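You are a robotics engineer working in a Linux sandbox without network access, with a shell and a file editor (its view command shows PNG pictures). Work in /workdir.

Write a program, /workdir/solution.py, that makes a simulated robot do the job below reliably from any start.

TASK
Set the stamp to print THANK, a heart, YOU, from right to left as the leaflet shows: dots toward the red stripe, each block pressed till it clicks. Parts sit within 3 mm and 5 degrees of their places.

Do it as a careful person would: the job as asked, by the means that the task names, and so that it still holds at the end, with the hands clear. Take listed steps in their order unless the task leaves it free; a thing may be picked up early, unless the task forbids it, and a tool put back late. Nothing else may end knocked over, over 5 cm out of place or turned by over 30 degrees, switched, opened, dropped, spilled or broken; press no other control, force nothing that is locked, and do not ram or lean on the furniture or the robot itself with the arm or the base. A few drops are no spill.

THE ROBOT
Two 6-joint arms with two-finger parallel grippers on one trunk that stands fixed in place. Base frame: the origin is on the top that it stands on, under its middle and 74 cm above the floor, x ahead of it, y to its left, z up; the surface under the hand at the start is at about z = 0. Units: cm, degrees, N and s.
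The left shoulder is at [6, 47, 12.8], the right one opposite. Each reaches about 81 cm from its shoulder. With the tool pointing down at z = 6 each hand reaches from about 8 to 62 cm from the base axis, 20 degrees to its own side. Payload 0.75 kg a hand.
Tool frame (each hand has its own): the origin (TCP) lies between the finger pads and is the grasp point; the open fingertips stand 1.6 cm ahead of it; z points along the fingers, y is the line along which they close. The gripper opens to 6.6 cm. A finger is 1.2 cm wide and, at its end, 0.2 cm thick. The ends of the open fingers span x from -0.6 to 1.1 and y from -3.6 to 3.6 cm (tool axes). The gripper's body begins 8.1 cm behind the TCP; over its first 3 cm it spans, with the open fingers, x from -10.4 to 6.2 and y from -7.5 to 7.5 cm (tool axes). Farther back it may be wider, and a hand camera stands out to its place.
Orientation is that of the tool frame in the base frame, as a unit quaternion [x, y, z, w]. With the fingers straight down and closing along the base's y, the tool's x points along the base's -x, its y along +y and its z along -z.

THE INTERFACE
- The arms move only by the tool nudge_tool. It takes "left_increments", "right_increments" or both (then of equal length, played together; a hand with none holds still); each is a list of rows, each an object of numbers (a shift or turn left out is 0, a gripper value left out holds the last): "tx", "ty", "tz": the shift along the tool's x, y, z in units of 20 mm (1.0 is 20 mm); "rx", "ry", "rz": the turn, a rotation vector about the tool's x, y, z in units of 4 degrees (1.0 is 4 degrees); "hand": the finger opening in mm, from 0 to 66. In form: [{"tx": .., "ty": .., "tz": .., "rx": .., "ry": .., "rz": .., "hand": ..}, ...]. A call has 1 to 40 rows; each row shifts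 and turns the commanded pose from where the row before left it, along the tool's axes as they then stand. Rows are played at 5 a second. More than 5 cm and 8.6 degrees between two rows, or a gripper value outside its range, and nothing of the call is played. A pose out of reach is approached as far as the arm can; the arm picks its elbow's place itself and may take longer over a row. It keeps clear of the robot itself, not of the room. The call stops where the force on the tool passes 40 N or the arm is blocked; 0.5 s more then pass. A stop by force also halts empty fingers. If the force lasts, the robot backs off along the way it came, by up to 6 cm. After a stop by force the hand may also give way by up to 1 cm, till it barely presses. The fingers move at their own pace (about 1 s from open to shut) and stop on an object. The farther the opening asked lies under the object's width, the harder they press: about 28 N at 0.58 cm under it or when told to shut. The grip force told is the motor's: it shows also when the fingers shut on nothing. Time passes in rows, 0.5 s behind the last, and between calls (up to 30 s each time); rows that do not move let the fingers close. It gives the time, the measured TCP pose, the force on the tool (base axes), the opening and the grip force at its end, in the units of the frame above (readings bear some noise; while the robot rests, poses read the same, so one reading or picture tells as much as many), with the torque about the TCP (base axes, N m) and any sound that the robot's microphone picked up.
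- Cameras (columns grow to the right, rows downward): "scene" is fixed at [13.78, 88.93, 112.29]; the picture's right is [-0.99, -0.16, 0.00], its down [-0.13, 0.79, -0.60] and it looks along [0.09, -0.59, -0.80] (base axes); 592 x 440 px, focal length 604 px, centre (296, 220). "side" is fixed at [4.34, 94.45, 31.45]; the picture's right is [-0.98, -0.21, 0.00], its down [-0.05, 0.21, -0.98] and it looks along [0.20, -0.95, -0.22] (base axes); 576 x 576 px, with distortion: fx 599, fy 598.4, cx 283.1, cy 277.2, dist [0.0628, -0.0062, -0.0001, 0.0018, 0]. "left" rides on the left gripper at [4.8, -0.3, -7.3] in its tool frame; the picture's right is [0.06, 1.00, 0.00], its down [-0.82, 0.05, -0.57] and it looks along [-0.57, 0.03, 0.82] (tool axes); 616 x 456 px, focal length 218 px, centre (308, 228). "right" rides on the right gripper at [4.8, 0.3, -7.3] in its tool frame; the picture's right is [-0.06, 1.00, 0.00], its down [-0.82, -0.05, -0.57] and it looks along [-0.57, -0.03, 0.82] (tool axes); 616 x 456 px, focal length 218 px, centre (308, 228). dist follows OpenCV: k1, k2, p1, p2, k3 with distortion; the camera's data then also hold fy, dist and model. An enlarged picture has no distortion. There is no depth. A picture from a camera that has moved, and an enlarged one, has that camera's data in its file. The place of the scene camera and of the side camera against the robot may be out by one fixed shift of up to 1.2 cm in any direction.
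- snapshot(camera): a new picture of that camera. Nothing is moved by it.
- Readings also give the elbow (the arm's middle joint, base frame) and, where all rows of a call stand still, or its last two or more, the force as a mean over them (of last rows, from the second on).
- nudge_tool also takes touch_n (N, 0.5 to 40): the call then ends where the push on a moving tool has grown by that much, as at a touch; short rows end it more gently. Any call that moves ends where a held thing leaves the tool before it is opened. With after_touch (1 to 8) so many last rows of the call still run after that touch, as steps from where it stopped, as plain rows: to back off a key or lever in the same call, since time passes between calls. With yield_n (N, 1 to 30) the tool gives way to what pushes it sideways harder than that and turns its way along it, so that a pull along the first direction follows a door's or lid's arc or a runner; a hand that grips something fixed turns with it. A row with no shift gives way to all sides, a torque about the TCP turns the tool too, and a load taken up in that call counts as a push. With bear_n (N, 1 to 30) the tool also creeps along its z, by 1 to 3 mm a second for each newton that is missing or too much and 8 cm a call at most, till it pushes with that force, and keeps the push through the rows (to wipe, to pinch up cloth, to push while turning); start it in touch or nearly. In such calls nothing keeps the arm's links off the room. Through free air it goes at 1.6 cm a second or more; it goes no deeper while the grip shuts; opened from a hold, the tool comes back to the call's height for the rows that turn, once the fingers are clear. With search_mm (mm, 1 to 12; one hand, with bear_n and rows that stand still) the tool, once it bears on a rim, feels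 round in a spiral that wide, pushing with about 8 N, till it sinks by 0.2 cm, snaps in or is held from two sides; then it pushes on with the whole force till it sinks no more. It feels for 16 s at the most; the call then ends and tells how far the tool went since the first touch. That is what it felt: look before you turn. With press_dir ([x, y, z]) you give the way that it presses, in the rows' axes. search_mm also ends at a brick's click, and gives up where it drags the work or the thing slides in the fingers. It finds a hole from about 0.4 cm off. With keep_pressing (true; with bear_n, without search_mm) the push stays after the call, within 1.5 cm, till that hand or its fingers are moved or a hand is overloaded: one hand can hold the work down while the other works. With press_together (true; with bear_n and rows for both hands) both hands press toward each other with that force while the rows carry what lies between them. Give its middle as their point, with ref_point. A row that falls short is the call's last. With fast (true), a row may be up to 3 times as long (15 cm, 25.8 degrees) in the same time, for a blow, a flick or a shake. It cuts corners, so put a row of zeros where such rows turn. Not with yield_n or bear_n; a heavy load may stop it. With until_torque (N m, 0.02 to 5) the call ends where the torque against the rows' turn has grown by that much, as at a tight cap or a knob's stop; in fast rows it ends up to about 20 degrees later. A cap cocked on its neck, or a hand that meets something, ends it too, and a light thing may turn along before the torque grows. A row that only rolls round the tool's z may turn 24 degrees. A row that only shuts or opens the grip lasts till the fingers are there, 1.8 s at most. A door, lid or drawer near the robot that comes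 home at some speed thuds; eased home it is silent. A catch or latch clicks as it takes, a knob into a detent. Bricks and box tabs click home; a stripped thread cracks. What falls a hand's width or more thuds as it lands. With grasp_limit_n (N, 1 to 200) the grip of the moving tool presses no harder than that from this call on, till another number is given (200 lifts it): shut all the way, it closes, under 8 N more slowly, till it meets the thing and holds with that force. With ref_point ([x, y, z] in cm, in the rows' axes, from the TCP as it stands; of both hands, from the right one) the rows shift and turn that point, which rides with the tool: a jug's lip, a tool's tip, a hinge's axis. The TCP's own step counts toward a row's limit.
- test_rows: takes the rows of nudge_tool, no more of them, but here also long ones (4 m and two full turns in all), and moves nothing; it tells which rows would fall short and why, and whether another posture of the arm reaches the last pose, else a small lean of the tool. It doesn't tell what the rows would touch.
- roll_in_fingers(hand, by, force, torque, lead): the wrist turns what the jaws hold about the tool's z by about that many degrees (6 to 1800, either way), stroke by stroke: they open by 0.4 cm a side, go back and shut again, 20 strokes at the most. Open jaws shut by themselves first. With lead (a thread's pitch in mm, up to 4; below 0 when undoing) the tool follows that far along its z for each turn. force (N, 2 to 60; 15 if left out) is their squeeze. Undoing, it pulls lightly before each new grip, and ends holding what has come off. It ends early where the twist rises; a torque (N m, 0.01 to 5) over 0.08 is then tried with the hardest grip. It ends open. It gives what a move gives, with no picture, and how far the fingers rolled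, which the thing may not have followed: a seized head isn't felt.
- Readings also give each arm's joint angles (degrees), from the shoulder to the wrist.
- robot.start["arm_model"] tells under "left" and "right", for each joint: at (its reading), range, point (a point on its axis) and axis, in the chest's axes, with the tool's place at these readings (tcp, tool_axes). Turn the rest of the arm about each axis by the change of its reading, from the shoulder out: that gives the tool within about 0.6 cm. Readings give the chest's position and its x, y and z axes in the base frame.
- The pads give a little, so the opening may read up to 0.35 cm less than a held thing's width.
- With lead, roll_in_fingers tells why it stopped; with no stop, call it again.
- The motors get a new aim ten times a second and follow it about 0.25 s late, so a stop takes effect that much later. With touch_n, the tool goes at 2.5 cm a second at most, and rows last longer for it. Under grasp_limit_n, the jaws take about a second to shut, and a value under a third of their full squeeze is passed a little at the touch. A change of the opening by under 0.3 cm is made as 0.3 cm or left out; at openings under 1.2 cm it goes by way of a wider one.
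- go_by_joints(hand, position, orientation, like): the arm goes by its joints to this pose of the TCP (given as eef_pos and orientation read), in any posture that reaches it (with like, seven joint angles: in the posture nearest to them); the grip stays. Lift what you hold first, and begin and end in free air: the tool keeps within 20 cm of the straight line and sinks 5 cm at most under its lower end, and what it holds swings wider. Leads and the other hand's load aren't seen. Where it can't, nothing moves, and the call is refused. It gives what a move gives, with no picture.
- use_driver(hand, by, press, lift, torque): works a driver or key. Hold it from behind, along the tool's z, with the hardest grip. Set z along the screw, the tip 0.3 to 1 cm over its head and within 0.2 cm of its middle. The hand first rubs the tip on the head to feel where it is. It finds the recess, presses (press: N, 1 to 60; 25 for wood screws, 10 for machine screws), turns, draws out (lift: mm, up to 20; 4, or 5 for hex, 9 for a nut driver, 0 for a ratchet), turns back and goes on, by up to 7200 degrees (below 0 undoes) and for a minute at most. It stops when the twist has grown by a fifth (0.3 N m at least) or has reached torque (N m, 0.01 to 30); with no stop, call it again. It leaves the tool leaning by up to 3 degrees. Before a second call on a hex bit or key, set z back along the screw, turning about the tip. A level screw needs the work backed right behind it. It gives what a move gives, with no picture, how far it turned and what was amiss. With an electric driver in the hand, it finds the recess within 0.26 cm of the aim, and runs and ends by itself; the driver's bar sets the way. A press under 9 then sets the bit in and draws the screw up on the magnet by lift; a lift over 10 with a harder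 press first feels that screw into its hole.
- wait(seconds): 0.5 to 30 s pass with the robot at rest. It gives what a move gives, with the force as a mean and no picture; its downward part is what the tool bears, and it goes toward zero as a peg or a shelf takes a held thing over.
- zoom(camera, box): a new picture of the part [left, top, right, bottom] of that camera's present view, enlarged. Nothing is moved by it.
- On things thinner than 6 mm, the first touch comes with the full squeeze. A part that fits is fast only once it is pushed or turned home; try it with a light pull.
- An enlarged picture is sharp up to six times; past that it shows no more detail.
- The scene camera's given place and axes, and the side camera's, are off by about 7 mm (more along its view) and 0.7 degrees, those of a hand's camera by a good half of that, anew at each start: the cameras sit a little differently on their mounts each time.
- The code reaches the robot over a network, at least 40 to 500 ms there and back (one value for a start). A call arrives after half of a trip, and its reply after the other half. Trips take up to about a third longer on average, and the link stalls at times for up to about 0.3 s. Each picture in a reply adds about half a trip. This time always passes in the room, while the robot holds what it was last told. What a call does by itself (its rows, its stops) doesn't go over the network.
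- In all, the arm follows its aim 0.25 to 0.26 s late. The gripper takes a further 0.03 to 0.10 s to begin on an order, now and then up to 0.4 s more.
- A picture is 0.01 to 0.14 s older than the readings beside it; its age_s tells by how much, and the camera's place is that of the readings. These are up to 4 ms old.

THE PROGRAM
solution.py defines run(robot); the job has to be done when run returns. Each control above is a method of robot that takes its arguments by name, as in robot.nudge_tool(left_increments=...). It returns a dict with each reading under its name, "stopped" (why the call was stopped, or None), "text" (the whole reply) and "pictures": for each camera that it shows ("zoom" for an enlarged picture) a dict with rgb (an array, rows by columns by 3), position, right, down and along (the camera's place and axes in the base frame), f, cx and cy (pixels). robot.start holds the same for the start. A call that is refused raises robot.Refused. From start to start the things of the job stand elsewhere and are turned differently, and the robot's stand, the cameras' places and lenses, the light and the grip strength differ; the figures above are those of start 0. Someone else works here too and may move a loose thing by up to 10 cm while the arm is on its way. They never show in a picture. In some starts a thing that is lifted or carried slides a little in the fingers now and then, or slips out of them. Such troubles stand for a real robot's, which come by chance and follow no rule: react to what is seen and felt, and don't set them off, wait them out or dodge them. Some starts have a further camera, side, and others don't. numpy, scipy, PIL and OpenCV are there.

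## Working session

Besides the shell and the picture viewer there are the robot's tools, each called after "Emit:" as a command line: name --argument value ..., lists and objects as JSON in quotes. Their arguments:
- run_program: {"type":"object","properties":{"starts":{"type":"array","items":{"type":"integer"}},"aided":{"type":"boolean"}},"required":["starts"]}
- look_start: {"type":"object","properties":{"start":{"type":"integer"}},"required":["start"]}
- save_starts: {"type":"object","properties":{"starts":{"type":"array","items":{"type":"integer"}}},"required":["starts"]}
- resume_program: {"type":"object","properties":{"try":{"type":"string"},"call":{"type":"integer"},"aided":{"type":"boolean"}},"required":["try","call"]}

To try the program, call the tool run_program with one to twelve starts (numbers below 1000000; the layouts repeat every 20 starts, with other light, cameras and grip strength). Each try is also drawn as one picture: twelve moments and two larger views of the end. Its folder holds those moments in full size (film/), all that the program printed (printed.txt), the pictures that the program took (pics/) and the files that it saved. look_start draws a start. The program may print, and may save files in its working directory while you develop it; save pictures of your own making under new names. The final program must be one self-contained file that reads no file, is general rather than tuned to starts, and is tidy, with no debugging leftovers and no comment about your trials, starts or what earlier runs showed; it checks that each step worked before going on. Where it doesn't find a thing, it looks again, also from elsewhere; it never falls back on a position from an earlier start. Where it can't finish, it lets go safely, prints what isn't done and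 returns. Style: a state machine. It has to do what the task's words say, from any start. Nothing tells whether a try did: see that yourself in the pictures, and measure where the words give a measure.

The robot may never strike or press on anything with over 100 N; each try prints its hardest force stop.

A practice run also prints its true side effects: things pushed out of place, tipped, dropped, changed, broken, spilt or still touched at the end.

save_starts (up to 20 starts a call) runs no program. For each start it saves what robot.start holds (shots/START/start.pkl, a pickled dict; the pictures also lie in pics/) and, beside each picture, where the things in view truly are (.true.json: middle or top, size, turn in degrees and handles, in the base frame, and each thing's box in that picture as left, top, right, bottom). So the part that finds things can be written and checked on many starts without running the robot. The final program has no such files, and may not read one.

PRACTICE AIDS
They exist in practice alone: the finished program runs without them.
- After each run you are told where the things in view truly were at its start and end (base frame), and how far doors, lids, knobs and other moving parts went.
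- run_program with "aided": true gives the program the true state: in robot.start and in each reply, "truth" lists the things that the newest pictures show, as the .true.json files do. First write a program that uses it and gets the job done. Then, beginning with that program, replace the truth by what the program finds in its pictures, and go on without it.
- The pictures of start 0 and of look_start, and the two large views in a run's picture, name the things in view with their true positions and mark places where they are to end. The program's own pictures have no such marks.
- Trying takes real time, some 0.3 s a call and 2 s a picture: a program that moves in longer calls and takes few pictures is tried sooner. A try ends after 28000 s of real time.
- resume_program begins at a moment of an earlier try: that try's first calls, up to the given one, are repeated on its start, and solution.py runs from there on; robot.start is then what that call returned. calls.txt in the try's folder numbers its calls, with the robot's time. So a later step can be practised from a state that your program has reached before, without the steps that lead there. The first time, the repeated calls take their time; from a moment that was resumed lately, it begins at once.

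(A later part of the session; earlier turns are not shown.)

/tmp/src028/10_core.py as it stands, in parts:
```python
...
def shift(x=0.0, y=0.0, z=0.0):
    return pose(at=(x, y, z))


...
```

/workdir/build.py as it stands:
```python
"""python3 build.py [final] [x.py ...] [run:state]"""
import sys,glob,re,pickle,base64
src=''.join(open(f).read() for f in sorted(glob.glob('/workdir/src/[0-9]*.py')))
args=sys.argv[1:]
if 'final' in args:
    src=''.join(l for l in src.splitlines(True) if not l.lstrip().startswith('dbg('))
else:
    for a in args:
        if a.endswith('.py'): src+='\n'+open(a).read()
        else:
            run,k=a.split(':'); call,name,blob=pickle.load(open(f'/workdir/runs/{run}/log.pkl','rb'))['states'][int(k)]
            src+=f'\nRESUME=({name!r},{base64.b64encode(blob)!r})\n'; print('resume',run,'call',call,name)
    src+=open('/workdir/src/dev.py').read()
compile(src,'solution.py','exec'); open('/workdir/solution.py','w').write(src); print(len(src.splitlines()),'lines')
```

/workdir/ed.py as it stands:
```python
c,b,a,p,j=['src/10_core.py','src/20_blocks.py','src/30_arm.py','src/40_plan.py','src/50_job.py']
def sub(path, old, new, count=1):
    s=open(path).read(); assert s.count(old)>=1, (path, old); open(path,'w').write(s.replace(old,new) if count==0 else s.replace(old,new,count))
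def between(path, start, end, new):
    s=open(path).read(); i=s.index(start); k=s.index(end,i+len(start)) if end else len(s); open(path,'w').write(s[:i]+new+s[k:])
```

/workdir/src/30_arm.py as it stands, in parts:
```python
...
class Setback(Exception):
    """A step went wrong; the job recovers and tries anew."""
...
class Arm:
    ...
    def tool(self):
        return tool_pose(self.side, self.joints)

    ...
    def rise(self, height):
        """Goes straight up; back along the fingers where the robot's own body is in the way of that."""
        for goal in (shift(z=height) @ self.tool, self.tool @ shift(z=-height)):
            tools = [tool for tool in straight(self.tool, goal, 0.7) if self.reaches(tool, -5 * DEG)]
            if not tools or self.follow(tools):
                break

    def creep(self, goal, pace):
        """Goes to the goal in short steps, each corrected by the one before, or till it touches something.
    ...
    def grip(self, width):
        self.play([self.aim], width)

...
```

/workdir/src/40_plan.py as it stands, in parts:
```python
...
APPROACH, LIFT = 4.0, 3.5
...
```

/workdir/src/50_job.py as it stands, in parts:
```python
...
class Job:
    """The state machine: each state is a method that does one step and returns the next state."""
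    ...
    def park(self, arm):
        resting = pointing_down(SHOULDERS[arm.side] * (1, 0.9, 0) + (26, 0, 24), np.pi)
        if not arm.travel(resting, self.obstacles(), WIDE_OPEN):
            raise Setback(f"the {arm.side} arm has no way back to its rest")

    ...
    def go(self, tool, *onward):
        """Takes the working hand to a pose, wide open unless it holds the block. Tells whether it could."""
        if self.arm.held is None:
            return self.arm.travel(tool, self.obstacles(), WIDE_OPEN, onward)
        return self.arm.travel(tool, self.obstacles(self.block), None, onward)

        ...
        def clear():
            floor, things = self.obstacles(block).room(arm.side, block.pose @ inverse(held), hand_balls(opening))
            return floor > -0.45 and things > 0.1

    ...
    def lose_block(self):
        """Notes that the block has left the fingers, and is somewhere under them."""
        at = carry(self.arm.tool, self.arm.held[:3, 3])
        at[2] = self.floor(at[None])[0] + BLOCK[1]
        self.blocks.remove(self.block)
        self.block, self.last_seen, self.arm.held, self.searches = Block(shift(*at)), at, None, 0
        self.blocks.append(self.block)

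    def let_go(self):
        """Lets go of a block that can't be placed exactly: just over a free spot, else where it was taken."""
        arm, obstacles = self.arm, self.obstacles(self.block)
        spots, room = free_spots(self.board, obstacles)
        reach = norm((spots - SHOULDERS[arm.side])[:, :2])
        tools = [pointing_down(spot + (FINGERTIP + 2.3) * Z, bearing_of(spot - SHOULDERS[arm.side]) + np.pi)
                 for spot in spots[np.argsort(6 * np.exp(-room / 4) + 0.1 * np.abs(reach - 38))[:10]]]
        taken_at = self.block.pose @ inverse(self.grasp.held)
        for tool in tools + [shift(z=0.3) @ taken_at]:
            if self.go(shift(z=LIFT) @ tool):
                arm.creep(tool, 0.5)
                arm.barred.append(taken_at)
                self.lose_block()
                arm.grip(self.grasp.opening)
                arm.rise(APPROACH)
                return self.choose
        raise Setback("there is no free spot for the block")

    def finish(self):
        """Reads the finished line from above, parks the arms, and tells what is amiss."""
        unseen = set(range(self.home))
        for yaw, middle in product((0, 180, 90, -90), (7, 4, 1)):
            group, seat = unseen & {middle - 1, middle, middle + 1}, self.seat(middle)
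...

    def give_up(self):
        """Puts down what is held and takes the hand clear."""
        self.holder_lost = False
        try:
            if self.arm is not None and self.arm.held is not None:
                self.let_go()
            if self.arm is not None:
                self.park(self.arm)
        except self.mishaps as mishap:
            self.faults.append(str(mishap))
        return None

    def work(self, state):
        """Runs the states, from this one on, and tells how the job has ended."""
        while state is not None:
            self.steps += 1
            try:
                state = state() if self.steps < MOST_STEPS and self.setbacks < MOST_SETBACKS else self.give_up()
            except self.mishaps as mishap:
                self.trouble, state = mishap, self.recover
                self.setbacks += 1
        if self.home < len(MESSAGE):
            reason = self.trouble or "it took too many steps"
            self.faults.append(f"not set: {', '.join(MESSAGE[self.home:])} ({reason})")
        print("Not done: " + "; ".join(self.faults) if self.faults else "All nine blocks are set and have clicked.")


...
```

Emit:
run_program --starts '[0,1,2,3,4,5]' --aided true

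```text
start 0: the program ran to its end; ended at 95 s after 39 calls; force stops 0; side effects: none; picture: runs/032_start0/film.png
truly, at the start (base frame, cm): letter a block middle [35.1, 37.9, 1.7], turned 106.0 degrees; heart type block middle [32.5, 25.3, 2.3], turned -90.0 degrees; letter k block middle [20.5, 42.1, 1.7], turned -161.0 degrees; letter n block middle [28.5, 25.0, 1.7], turned -57.0 degrees; letter h block middle [34.0, -5.6, 1.7], turned 142.0 degrees; letter o block middle [32.5, -14.5, 2.3], turned -90.0 degrees; letter t block middle [32.5, -19.7, 2.3], turned -90.0 degrees; letter u block middle [15.6, -3.3, 0.9], turned 14.0 degrees; letter y block middle [15.3, -20.7, 0.9], turned -148.0 degrees; letter e block middle [32.5, 30.5, 2.3], turned -90.0 degrees; brown type holder middle [28.0, 8.0, 1.9], turned -90.0 degrees; letter v block middle [25.0, -14.5, 2.3], turned -90.0 degrees; blue project board middle [36.5, 8.0, 0.4], turned -90.0 degrees; letter l block middle [25.0, 30.5, 2.3], turned -90.0 degrees; stamp leaflet middle [66.9, 2.6, 13.3], turned -90.0 degrees
truly, at the end (base frame, cm): letter a block middle [35.1, 37.9, 1.7], turned 106.0 degrees; heart type block middle [32.5, 25.3, 2.3], turned -90.0 degrees; letter k block middle [20.5, 42.1, 1.7], turned -161.0 degrees; letter n block middle [28.5, 25.0, 1.7], turned -57.0 degrees; letter h block middle [34.0, -5.6, 1.7], turned 142.0 degrees; letter o block middle [32.5, -14.5, 2.3], turned -90.0 degrees; letter t block middle [32.5, -19.7, 2.3], turned -90.0 degrees; letter u block middle [15.6, -3.3, 0.9], turned 14.0 degrees; letter y block middle [15.3, -20.7, 0.9], turned -148.0 degrees; letter e block middle [32.5, 30.5, 2.3], turned -90.0 degrees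; letter l block middle [25.0, 30.5, 2.3], turned -90.0 degrees; letter v block middle [25.0, -14.5, 2.3], turned -90.0 degrees; brown type holder middle [28.0, 8.0, 1.9], turned -90.0 degrees; blue project board middle [36.5, 8.0, 0.4], turned -90.0 degrees
real 249 cpu 76 views 0

start 1: the program ran to its end; ended at 122 s after 47 calls; force stops 0; side effects: none; picture: runs/032_start1/film.png
truly, at the start (base frame, cm): letter a block middle [22.5, 30.7, 2.3], turned -90.0 degrees; heart type block middle [22.5, 20.3, 2.3], turned -90.0 degrees; letter k block middle [5.1, 31.3, 0.9], turned -156.0 degrees; letter n block middle [8.0, 20.1, 0.9], turned -158.0 degrees; letter h block middle [25.3, -9.6, 1.7], turned 43.0 degrees; letter o block middle [24.7, -21.2, 1.7], turned -179.0 degrees; letter t block middle [22.8, -30.2, 1.7], turned 115.0 degrees; letter u block middle [6.9, -11.3, 0.9], turned -175.0 degrees; letter y block middle [9.4, -23.2, 1.5], turned -180.0 degrees; blue project board middle [26.5, 3.0, 0.4], turned -90.0 degrees; letter v block middle [15.0, -19.5, 2.3], turned -90.0 degrees; letter e block middle [22.5, 25.5, 2.3], turned -90.0 degrees; brown type holder middle [18.0, 3.0, 1.9], turned -90.0 degrees; stamp leaflet middle [55.8, -1.0, 13.3], turned -93.0 degrees; letter l block middle [15.0, 25.5, 2.3], turned -90.0 degrees
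truly, at the end (base frame, cm): letter a block middle [22.5, 30.7, 2.3], turned -90.0 degrees; heart type block middle [22.5, 20.3, 2.3], turned -90.0 degrees; letter k block middle [5.1, 31.3, 0.9], turned -156.0 degrees; letter n block middle [8.0, 20.1, 0.9], turned -158.0 degrees; letter h block middle [25.3, -9.6, 1.7], turned 43.0 degrees; letter o block middle [24.7, -21.2, 1.7], turned -179.0 degrees; letter t block middle [22.8, -30.2, 1.7], turned 115.0 degrees; letter u block middle [6.9, -11.3, 0.9], turned -175.0 degrees; letter y block middle [9.4, -23.2, 1.5], turned -180.0 degrees; letter e block middle [22.5, 25.5, 2.3], turned -90.0 degrees; letter l block middle [15.0, 25.5, 2.3], turned -90.0 degrees; letter v block middle [15.0, -19.5, 2.3], turned -90.0 degrees
real 315 cpu 102 views 0

start 2: the program ran to its end; ended at 111 s after 48 calls; force stops 0; side effects: none; picture: runs/032_start2/film.png
truly, at the start (base frame, cm): letter a block middle [35.7, 29.3, 1.7], turned 66.0 degrees; heart type block middle [27.5, 20.3, 2.3], turned -90.0 degrees; letter k block middle [22.1, 35.7, 1.7], turned 80.0 degrees; letter n block middle [13.1, 22.7, 1.3], turned -143.0 degrees; letter h block middle [27.5, -14.3, 2.3], turned -90.0 degrees; letter o block middle [28.6, -18.5, 1.7], turned 90.0 degrees; letter t block middle [32.4, -21.9, 1.7], turned -79.0 degrees; letter u block middle [13.4, -9.0, 0.9], turned 26.0 degrees; letter y block middle [18.8, -29.4, 1.7], turned -21.0 degrees; blue project board middle [31.5, 3.0, 0.4], turned -90.0 degrees; letter e block middle [27.5, 25.5, 2.3], turned -90.0 degrees; brown type holder middle [23.0, 3.0, 1.9], turned -90.0 degrees; letter v block middle [20.0, -19.5, 2.3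], turned -90.0 degrees; letter l block middle [20.0, 25.5, 2.3], turned -90.0 degrees; stamp leaflet middle [60.9, 2.3, 13.3], turned -91.0 degrees
truly, at the end (base frame, cm): letter a block middle [35.7, 29.3, 1.7], turned 66.0 degrees; heart type block middle [27.5, 20.3, 2.3], turned -90.0 degrees; letter k block middle [22.1, 35.7, 1.7], turned 80.0 degrees; letter n block middle [13.1, 22.7, 1.3], turned -143.0 degrees; letter h block middle [27.5, -14.3, 2.3], turned -90.0 degrees; letter o block middle [28.6, -18.5, 1.7], turned 90.0 degrees; letter t block middle [32.4, -21.9, 1.7], turned -79.0 degrees; letter u block middle [13.4, -9.0, 0.9], turned 26.0 degrees; letter y block middle [18.8, -29.4, 1.7], turned -21.0 degrees; letter e block middle [27.5, 25.5, 2.3], turned -90.0 degrees; letter l block middle [20.0, 25.5, 2.3], turned -90.0 degrees; letter v block middle [20.0, -19.5, 2.3], turned -90.0 degrees
real 302 cpu 99 views 0

start 3: the program ran to its end; ended at 112 s after 50 calls; force stops 0; side effects: none; picture: runs/032_start3/film.png
truly, at the start (base frame, cm): letter a block middle [22.5, 25.7, 2.3], turned -90.0 degrees; heart type block middle [22.5, 15.3, 2.3], turned -90.0 degrees; letter k block middle [5.0, 24.4, 0.9], turned -180.0 degrees; letter n block middle [6.0, 8.0, 0.9], turned -158.0 degrees; letter h block middle [26.5, -14.3, 1.7], turned -10.0 degrees; letter o block middle [26.9, -26.7, 1.7], turned 12.0 degrees; letter t block middle [29.1, -32.8, 1.7], turned 91.0 degrees; letter u block middle [17.6, -20.2, 1.7], turned -58.0 degrees; letter y block middle [10.6, -29.0, 1.7], turned -176.0 degrees; blue project board middle [26.5, -2.0, 0.4], turned -90.0 degrees; stamp leaflet middle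 [56.7, -3.9, 13.3], turned -94.0 degrees; brown type holder middle [18.0, -2.0, 1.9], turned -90.0 degrees; letter e block middle [22.5, 20.5, 2.3], turned -90.0 degrees; letter v block middle [15.0, -24.5, 2.3], turned -90.0 degrees; letter l block middle [15.0, 20.5, 2.3], turned -90.0 degrees
truly, at the end (base frame, cm): letter a block middle [22.5, 25.7, 2.3], turned -90.0 degrees; heart type block middle [22.5, 15.3, 2.3], turned -90.0 degrees; letter k block middle [5.0, 24.4, 0.9], turned -180.0 degrees; letter n block middle [6.0, 8.0, 0.9], turned -158.0 degrees; letter h block middle [26.5, -14.3, 1.7], turned -10.0 degrees; letter o block middle [26.9, -26.7, 1.7], turned 12.0 degrees; letter t block middle [29.1, -32.8, 1.7], turned 91.0 degrees; letter u block middle [17.6, -20.2, 1.7], turned -58.0 degrees; letter y block middle [10.6, -29.0, 1.7], turned -176.0 degrees; letter e block middle [22.5, 20.5, 2.3], turned -90.0 degrees; letter v block middle [15.0, -24.5, 2.3], turned -90.0 degrees; letter l block middle [15.0, 20.5, 2.3], turned -90.0 degrees
real 305 cpu 97 views 0

start 4: the program ran to its end; ended at 148 s after 46 calls; force stops 0; side effects: none; picture: runs/032_start4/film.png
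truly, at the start (base frame, cm): letter a block middle [29.9, 31.0, 1.7], turned -163.0 degrees; heart type block middle [24.6, 15.6, 1.7], turned -111.0 degrees; letter k block middle [15.5, 32.8, 1.7], turned 94.0 degrees; letter n block middle [15.0, 15.3, 2.3], turned -90.0 degrees; letter h block middle [22.5, -19.3, 2.3], turned -90.0 degrees; letter o block middle [22.5, -24.5, 2.3], turned -90.0 degrees; letter t block middle [27.3, -27.0, 1.7], turned 92.0 degrees; letter u block middle [7.9, -13.0, 0.9], turned 137.0 degrees; letter y block middle [8.4, -31.5, 0.9], turned -107.0 degrees; blue project board middle [26.5, -2.0, 0.4], turned -90.0 degrees; stamp leaflet middle [57.8, 2.8, 13.3], turned -89.0 degrees; letter e block middle [22.5, 20.5, 2.3], turned -90.0 degrees; brown type holder middle [18.0, -2.0, 1.9], turned -90.0 degrees; letter v block middle [15.0, -24.5, 2.3], turned -90.0 degrees; letter l block middle [15.0, 20.5, 2.3], turned -90.0 degrees
truly, at the end (base frame, cm): letter a block middle [29.9, 31.0, 1.7], turned -163.0 degrees; heart type block middle [24.6, 15.6, 1.7], turned -111.0 degrees; letter k block middle [15.5, 32.8, 1.7], turned 94.0 degrees; letter n block middle [15.0, 15.3, 2.3], turned -90.0 degrees; letter h block middle [22.5, -19.3, 2.3], turned -90.0 degrees; letter o block middle [22.5, -24.5, 2.3], turned -90.0 degrees; letter t block middle [27.3, -27.0, 1.7], turned 92.0 degrees; letter u block middle [7.9, -13.0, 0.9], turned 137.0 degrees; letter y block middle [8.4, -31.5, 0.9], turned -107.0 degrees; letter e block middle [22.5, 20.5, 2.3], turned -90.0 degrees; letter v block middle [15.0, -24.5, 2.3], turned -90.0 degrees; letter l block middle [15.0, 20.5, 2.3], turned -90.0 degrees
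real 347 cpu 125 views 0

start 5: the program ran to its end; ended at 103 s after 44 calls; force stops 0; side effects: none; picture: runs/032_start5/film.png
truly, at the start (base frame, cm): letter a block middle [32.5, 25.7, 2.3], turned -90.0 degrees; heart type block middle [32.5, 15.3, 2.3], turned -90.0 degrees; letter k block middle [15.3, 27.6, 0.9], turned -93.0 degrees; letter n block middle [17.4, 6.3, 0.9], turned 87.0 degrees; letter h block middle [37.5, -16.1, 1.7], turned -168.0 degrees; letter o block middle [35.5, -23.5, 1.7], turned 120.0 degrees; letter t block middle [32.3, -35.2, 1.7], turned -71.0 degrees; letter u block middle [28.0, -20.1, 1.7], turned 68.0 degrees; letter y block middle [27.5, -28.3, 1.7], turned 164.0 degrees; brown type holder middle [28.0, -2.0, 1.9], turned -90.0 degrees; letter e block middle [32.5, 20.5, 2.3], turned -90.0 degrees; blue project board middle [36.5, -2.0, 0.4], turned -90.0 degrees; letter l block middle [25.0, 20.5, 2.3], turned -90.0 degrees; letter v block middle [25.0, -24.5, 2.3], turned -90.0 degrees; stamp leaflet middle [66.4, -2.7, 13.3], turned -86.0 degrees
truly, at the end (base frame, cm): letter a block middle [32.5, 25.7, 2.3], turned -90.0 degrees; heart type block middle [32.5, 15.3, 2.3], turned -90.0 degrees; letter k block middle [15.3, 27.6, 0.9], turned -93.0 degrees; letter n block middle [17.4, 6.3, 0.9], turned 87.0 degrees; letter h block middle [37.5, -16.1, 1.7], turned -168.0 degrees; letter o block middle [35.5, -23.5, 1.7], turned 120.0 degrees; letter t block middle [32.3, -35.2, 1.7], turned -71.0 degrees; letter u block middle [28.0, -20.1, 1.7], turned 68.0 degrees; letter y block middle [27.5, -28.3, 1.7], turned 164.0 degrees; letter v block middle [25.0, -24.5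, 2.3], turned -90.0 degrees; letter e block middle [32.5, 20.5, 2.3], turned -90.0 degrees; letter l block middle [25.0, 20.5, 2.3], turned -90.0 degrees
real 282 cpu 85 views 0
```

```bash
cd /workdir; cat runs/032_*/dev.txt | grep -c "CASE ok"; cat runs/032_*/dev.txt | grep "CASE" | grep -v "ok.*round 0 tried 1 skew 0" | cut -d']' -f2- | cut -c1-150
```

```text
96
 CASE ok base [ 14.04 -36.4    0.9 ] r 13.31 dir -147 stands False round 0 tried 2 skew 0
 CASE ok base [  3.24 -33.62   0.9 ] r 13.67 dir 37 stands False round 0 tried 8 skew 0
 CASE ok base [ 8.18 34.42  0.9 ] r 12.77 dir 153 stands False round 0 tried 6 skew 0
 CASE ok base [  0.71 -34.66   0.9 ] r 13.42 dir -8 stands False round 0 tried 2 skew 0
 CASE ok base [-4.01 37.87  1.4 ] r 13.55 dir 0 stands True round 0 tried 3 skew 0
 CASE ok base [-4.   37.61  0.9 ] r 13.72 dir 1 stands False round 0 tried 2 skew 0
 CASE ok base [ 11.89 -34.09   1.7 ] r 14.19 dir -19 stands False round 0 tried 7 skew 0
 CASE ok base [ 18.97 -43.01   1.4 ] r 13.57 dir 0 stands True round 0 tried 2 skew 0
 CASE ok post [ 6.32 -7.07  0.9 ] r 9.48 dir 25 stands False round 0 tried 2 skew 0
 CASE ok base [ 3.77 32.97  0.9 ] r 14.2 dir -179 stands False round 0 tried 5 skew 0
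 CASE ok base [  7.76 -35.07   0.9 ] r 12.06 dir -167 stands False round 0 tried 2 skew 0
 CASE ok post [1.42 8.13 0.9 ] r 8.26 dir 173 stands False round 0 tried 3 skew 30
 CASE ok base [  7.64 -33.43   0.9 ] r 13.67 dir 50 stands False round 0 tried 5 skew 0
 CASE ok base [ -2.99 -38.24   0.9 ] r 12.55 dir -173 stands False round 0 tried 3 skew 0
 CASE ok base [ -1.73 -36.04   0.9 ] r 13.41 dir -178 stands False round 0 tried 4 skew 0
 CASE ok base [ 0.93 33.74  0.9 ] r 14.19 dir 108 stands False round 0 tried 2 skew 0
 CASE ok base [16.52 39.    1.4 ] r 13.22 dir 0 stands True round 0 tried 2 skew 0
 CASE ok post [2.5  7.21 0.9 ] r 7.63 dir -3 stands False round 0 tried 5 skew 30
 CASE ok base [ -1.29 -36.08   0.9 ] r 13.13 dir -80 stands False round 0 tried 2 skew 0
 CASE ok post [1.47 8.32 0.9 ] r 8.45 dir 86 stands False round 0 tried 3 skew 30
 CASE ok base [  3.25 -33.86   0.9 ] r 13.42 dir -131 stands False round 0 tried 12 skew 0
 CASE ok base [ -4.22 -35.37   0.9 ] r 15.48 dir -101 stands False round 0 tried 2 skew 0
 CASE ok base [16.81 39.76  0.9 ] r 13.01 dir 96 stands False round 0 tried 7 skew 0
 CASE ok base [ -2.79 -37.96   0.9 ] r 12.61 dir 35 stands False round 0 tried 3 skew 0
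 CASE ok base [  5.83 -34.9    1.4 ] r 12.1 dir 0 stands True round 0 tried 8 skew 15
 CASE ok post [-0.05 -7.38  0.9 ] r 7.38 dir -73 stands False round 0 tried 1 skew 30
 CASE ok base [-4.11 35.68  0.9 ] r 15.18 dir 22 stands False round 0 tried 8 skew 0
 CASE ok base [-0.43 35.37  0.9 ] r 13.28 dir 30 stands False round 0 tried 2 skew 0
 CASE ok base [ 8.56 34.66  0.9 ] r 12.6 dir 168 stands False round 0 tried 2 skew 0
 CASE ok base [ 11.65 -34.42   1.7 ] r 13.79 dir -176 stands False round 0 tried 7 skew 0
 CASE ok base [ 13.54 -35.83   2.2 ] r 13.48 dir 0 stands True round 0 tried 2 skew 0
 CASE ok base [  1.56 -33.33   0.9 ] r 14.37 dir -6 stands False round 0 tried 4 skew 0
 CASE ok base [  4.24 -32.78   0.9 ] r 14.33 dir -26 stands False round 0 tried 5 skew 0
 CASE ok base [  4.98 -33.31   0.9 ] r 13.73 dir -135 stands False round 0 tried 3 skew 0
 CASE ok base [18.22 38.99  0.9 ] r 14.61 dir 79 stands False round 0 tried 7 skew 0
 CASE ok base [-3.74 36.24  1.4 ] r 14.52 dir 0 stands True round 0 tried 3 skew 0
 CASE ok base [  7.   -34.49   0.9 ] r 12.55 dir 35 stands False round 0 tried 11 skew 15
 CASE ok base [ 6.87 34.31  0.9 ] r 12.72 dir -30 stands False round 0 tried 6 skew 0
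 CASE ok base [ 15.23 -37.88   1.4 ] r 12.98 dir 0 stands True round 0 tried 9 skew 0
 CASE ok base [  0.67 -32.63   0.9 ] r 15.33 dir -154 stands False round 0 tried 7 skew 0
 CASE ok base [ 1.41 33.72  1.4 ] r 14.05 dir 0 stands True round 0 tried 3 skew 0
 CASE ok base [ 15.3  -36.21   0.9 ] r 14.25 dir -16 stands False round 0 tried 2 skew 0
```

```bash
cd /workdir && python3 - <<'E'
from ed import *
sub(j,'''            if self.go(shift(z=LIFT) @ tool):
                arm.creep(tool, 0.5)
                arm.barred.append(taken_at)
                self.lose_block()
                arm.grip(self.grasp.opening)
                arm.rise(APPROACH)
                return self.choose
        raise Setback("there is no free spot for the block")
''','''            if self.go(shift(z=LIFT) @ tool):
                arm.barred.append(taken_at)
                self.release(tool)
                return self.choose
        raise Setback("there is no free spot for the block")

    def release(self, tool):
        """Lowers the hand to this pose, or till it touches, opens it and takes it away."""
        self.arm.creep(tool, 0.5)
        self.lose_block()
        self.arm.grip(self.grasp.opening)
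        self.arm.rise(APPROACH)
''')
between(j,'    def give_up(self):','    def work(','''    def give_up(self):
        """Puts down what is held, if need be right under the hand, and takes the hand clear."""
        arm, self.holder_lost = self.arm or self.arms[0], False
        if arm.held is not None:
            with suppress(*self.mishaps):
                self.let_go()
        try:
            if arm.held is not None:
                self.release(shift(z=-arm.tool[2, 3]) @ arm.tool)
            self.park(arm)
        except self.mishaps as mishap:
            self.faults.append(str(mishap))
        return None

''')
E
cat > x9.py <<'E'

def _no(self): raise Setback("there is no free spot for the block")
Job.let_go = _no
def _co(self): self.trouble = Setback('forced'); return self.give_up
Job.carry_on = _co
E
python3 build.py x9.py 031_start101:18
```

```text
resume 031_start101 call 105 carry_on
2079 lines
```

Emit:
resume_program --try "031_start101" --call 984

```text
start 101: the program ran to its end; ended at 1642 s after 14 calls; force stops 0; side effects: none; picture: runs/033_start101/film.png
truly, at the start (base frame, cm): letter a block middle [22.5, 30.7, 2.3], turned -90.0 degrees; heart type block middle [22.5, 20.3, 2.3], turned -90.0 degrees; letter k block middle [5.1, 31.3, 0.9], turned -156.0 degrees; letter n block middle [8.0, 20.1, 0.9], turned -158.0 degrees; letter h block middle [25.3, -9.6, 1.7], turned 43.0 degrees; letter o block middle [24.7, -21.2, 1.7], turned -179.0 degrees; letter t block middle [22.8, -30.2, 1.7], turned 115.0 degrees; letter u block middle [6.9, -11.3, 0.9], turned -175.0 degrees; letter y block middle [9.4, -23.2, 1.5], turned -180.0 degrees; blue project board middle [26.5, 3.0, 0.4], turned -90.0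 degrees; letter e block middle [22.5, 25.5, 2.3], turned -90.0 degrees; letter v block middle [15.0, -19.5, 2.3], turned -90.0 degrees; brown type holder middle [18.0, 3.0, 1.9], turned -90.0 degrees; letter l block middle [15.0, 25.5, 2.3], turned -90.0 degrees; stamp leaflet middle [55.8, -1.0, 13.3], turned -93.0 degrees
truly, at the end (base frame, cm): letter a block middle [18.1, -1.3, 3.5], turned -90.0 degrees; heart type block middle [22.5, 20.3, 2.3], turned -90.0 degrees; letter k block middle [32.7, 34.5, 1.7], turned -106.0 degrees; letter n block middle [18.1, 0.9, 3.5], turned -90.0 degrees; letter h block middle [18.1, -3.5, 3.5], turned -90.0 degrees; letter o block middle [24.7, -21.2, 1.7], turned -179.0 degrees; letter t block middle [18.1, -5.7, 3.5], turned -90.0 degrees; letter u block middle [6.9, -11.3, 0.9], turned -175.0 degrees; letter y block middle [9.3, -23.2, 1.5], turned -180.0 degrees; letter e block middle [22.5, 25.5, 2.3], turned -90.0 degrees; letter l block middle [15.0, 25.5, 2.3], turned -90.0 degrees; letter v block middle [15.0, -19.5, 2.3], turned -90.0 degrees
real 18 cpu 0 views 0 Not done: not set: K, heart, Y, O, U (forced)
```

```bash
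cd /workdir && python3 build.py final && python3 lint.py; cp solution.py /tmp/final034.py; rm -rf /tmp/src034; cp -r src /tmp/src034; grep -n "dbg\|truth\|open(\|pickle\|start[0-9]\|trial\|run 0" solution.py; awk 'length>120' solution.py | wc -l; sed -n 1,40p solution.py
```

```text
1967 lines
unused in block_outline {'_reach'}
unused def run
attrs never read set()
0 long lines
False False False
0
"""Sets the type of a stamp: THANK, a heart, YOU, from right to left, dots toward the red stripe.

The arms are calibrated against their own fingers and the holder. Each block is then found and
read with the hand cameras, stood up if it lies, lined up with its pocket by sight and pressed
home. Lengths are in cm, angles in radians, and poses are 4 x 4 matrices in the base frame.
"""
from collections import namedtuple
from contextlib import suppress
from itertools import combinations, islice, product

import cv2
import numpy as np
from scipy.optimize import least_squares
from scipy.spatial.transform import Rotation

MESSAGE = ("T", "H", "A", "N", "K", "heart", "Y", "O", "U")

# A block's axes: x across its thin side, y from the dot to the letter's head, z out of the letter.
BLOCK = np.array([0.9, 1.2, 1.4])  # half sizes
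RELIEF = 0.2
# The holder's axes lie in its top: x toward the first pocket, y away from the stripe, z up.
HOLDER = np.array([11.2, 3.0, 1.1])
POCKET = np.array([0.94, 1.24])
POCKET_DEPTH = 1.0
PITCH = 2.2
BOARD_TOP = 0.8
HOLDER_TOP = BOARD_TOP + 2 * HOLDER[2]

DEG = np.pi / 180
X, Y, Z = np.eye(3)


# ---------------------------------------------------------------- geometry

def turn(vector):
    return cv2.Rodrigues(np.array(vector, float))[0]


def turn_of(matrix):
    return Rotation.from_matrix(matrix[:3, :3]).as_rotvec()
```

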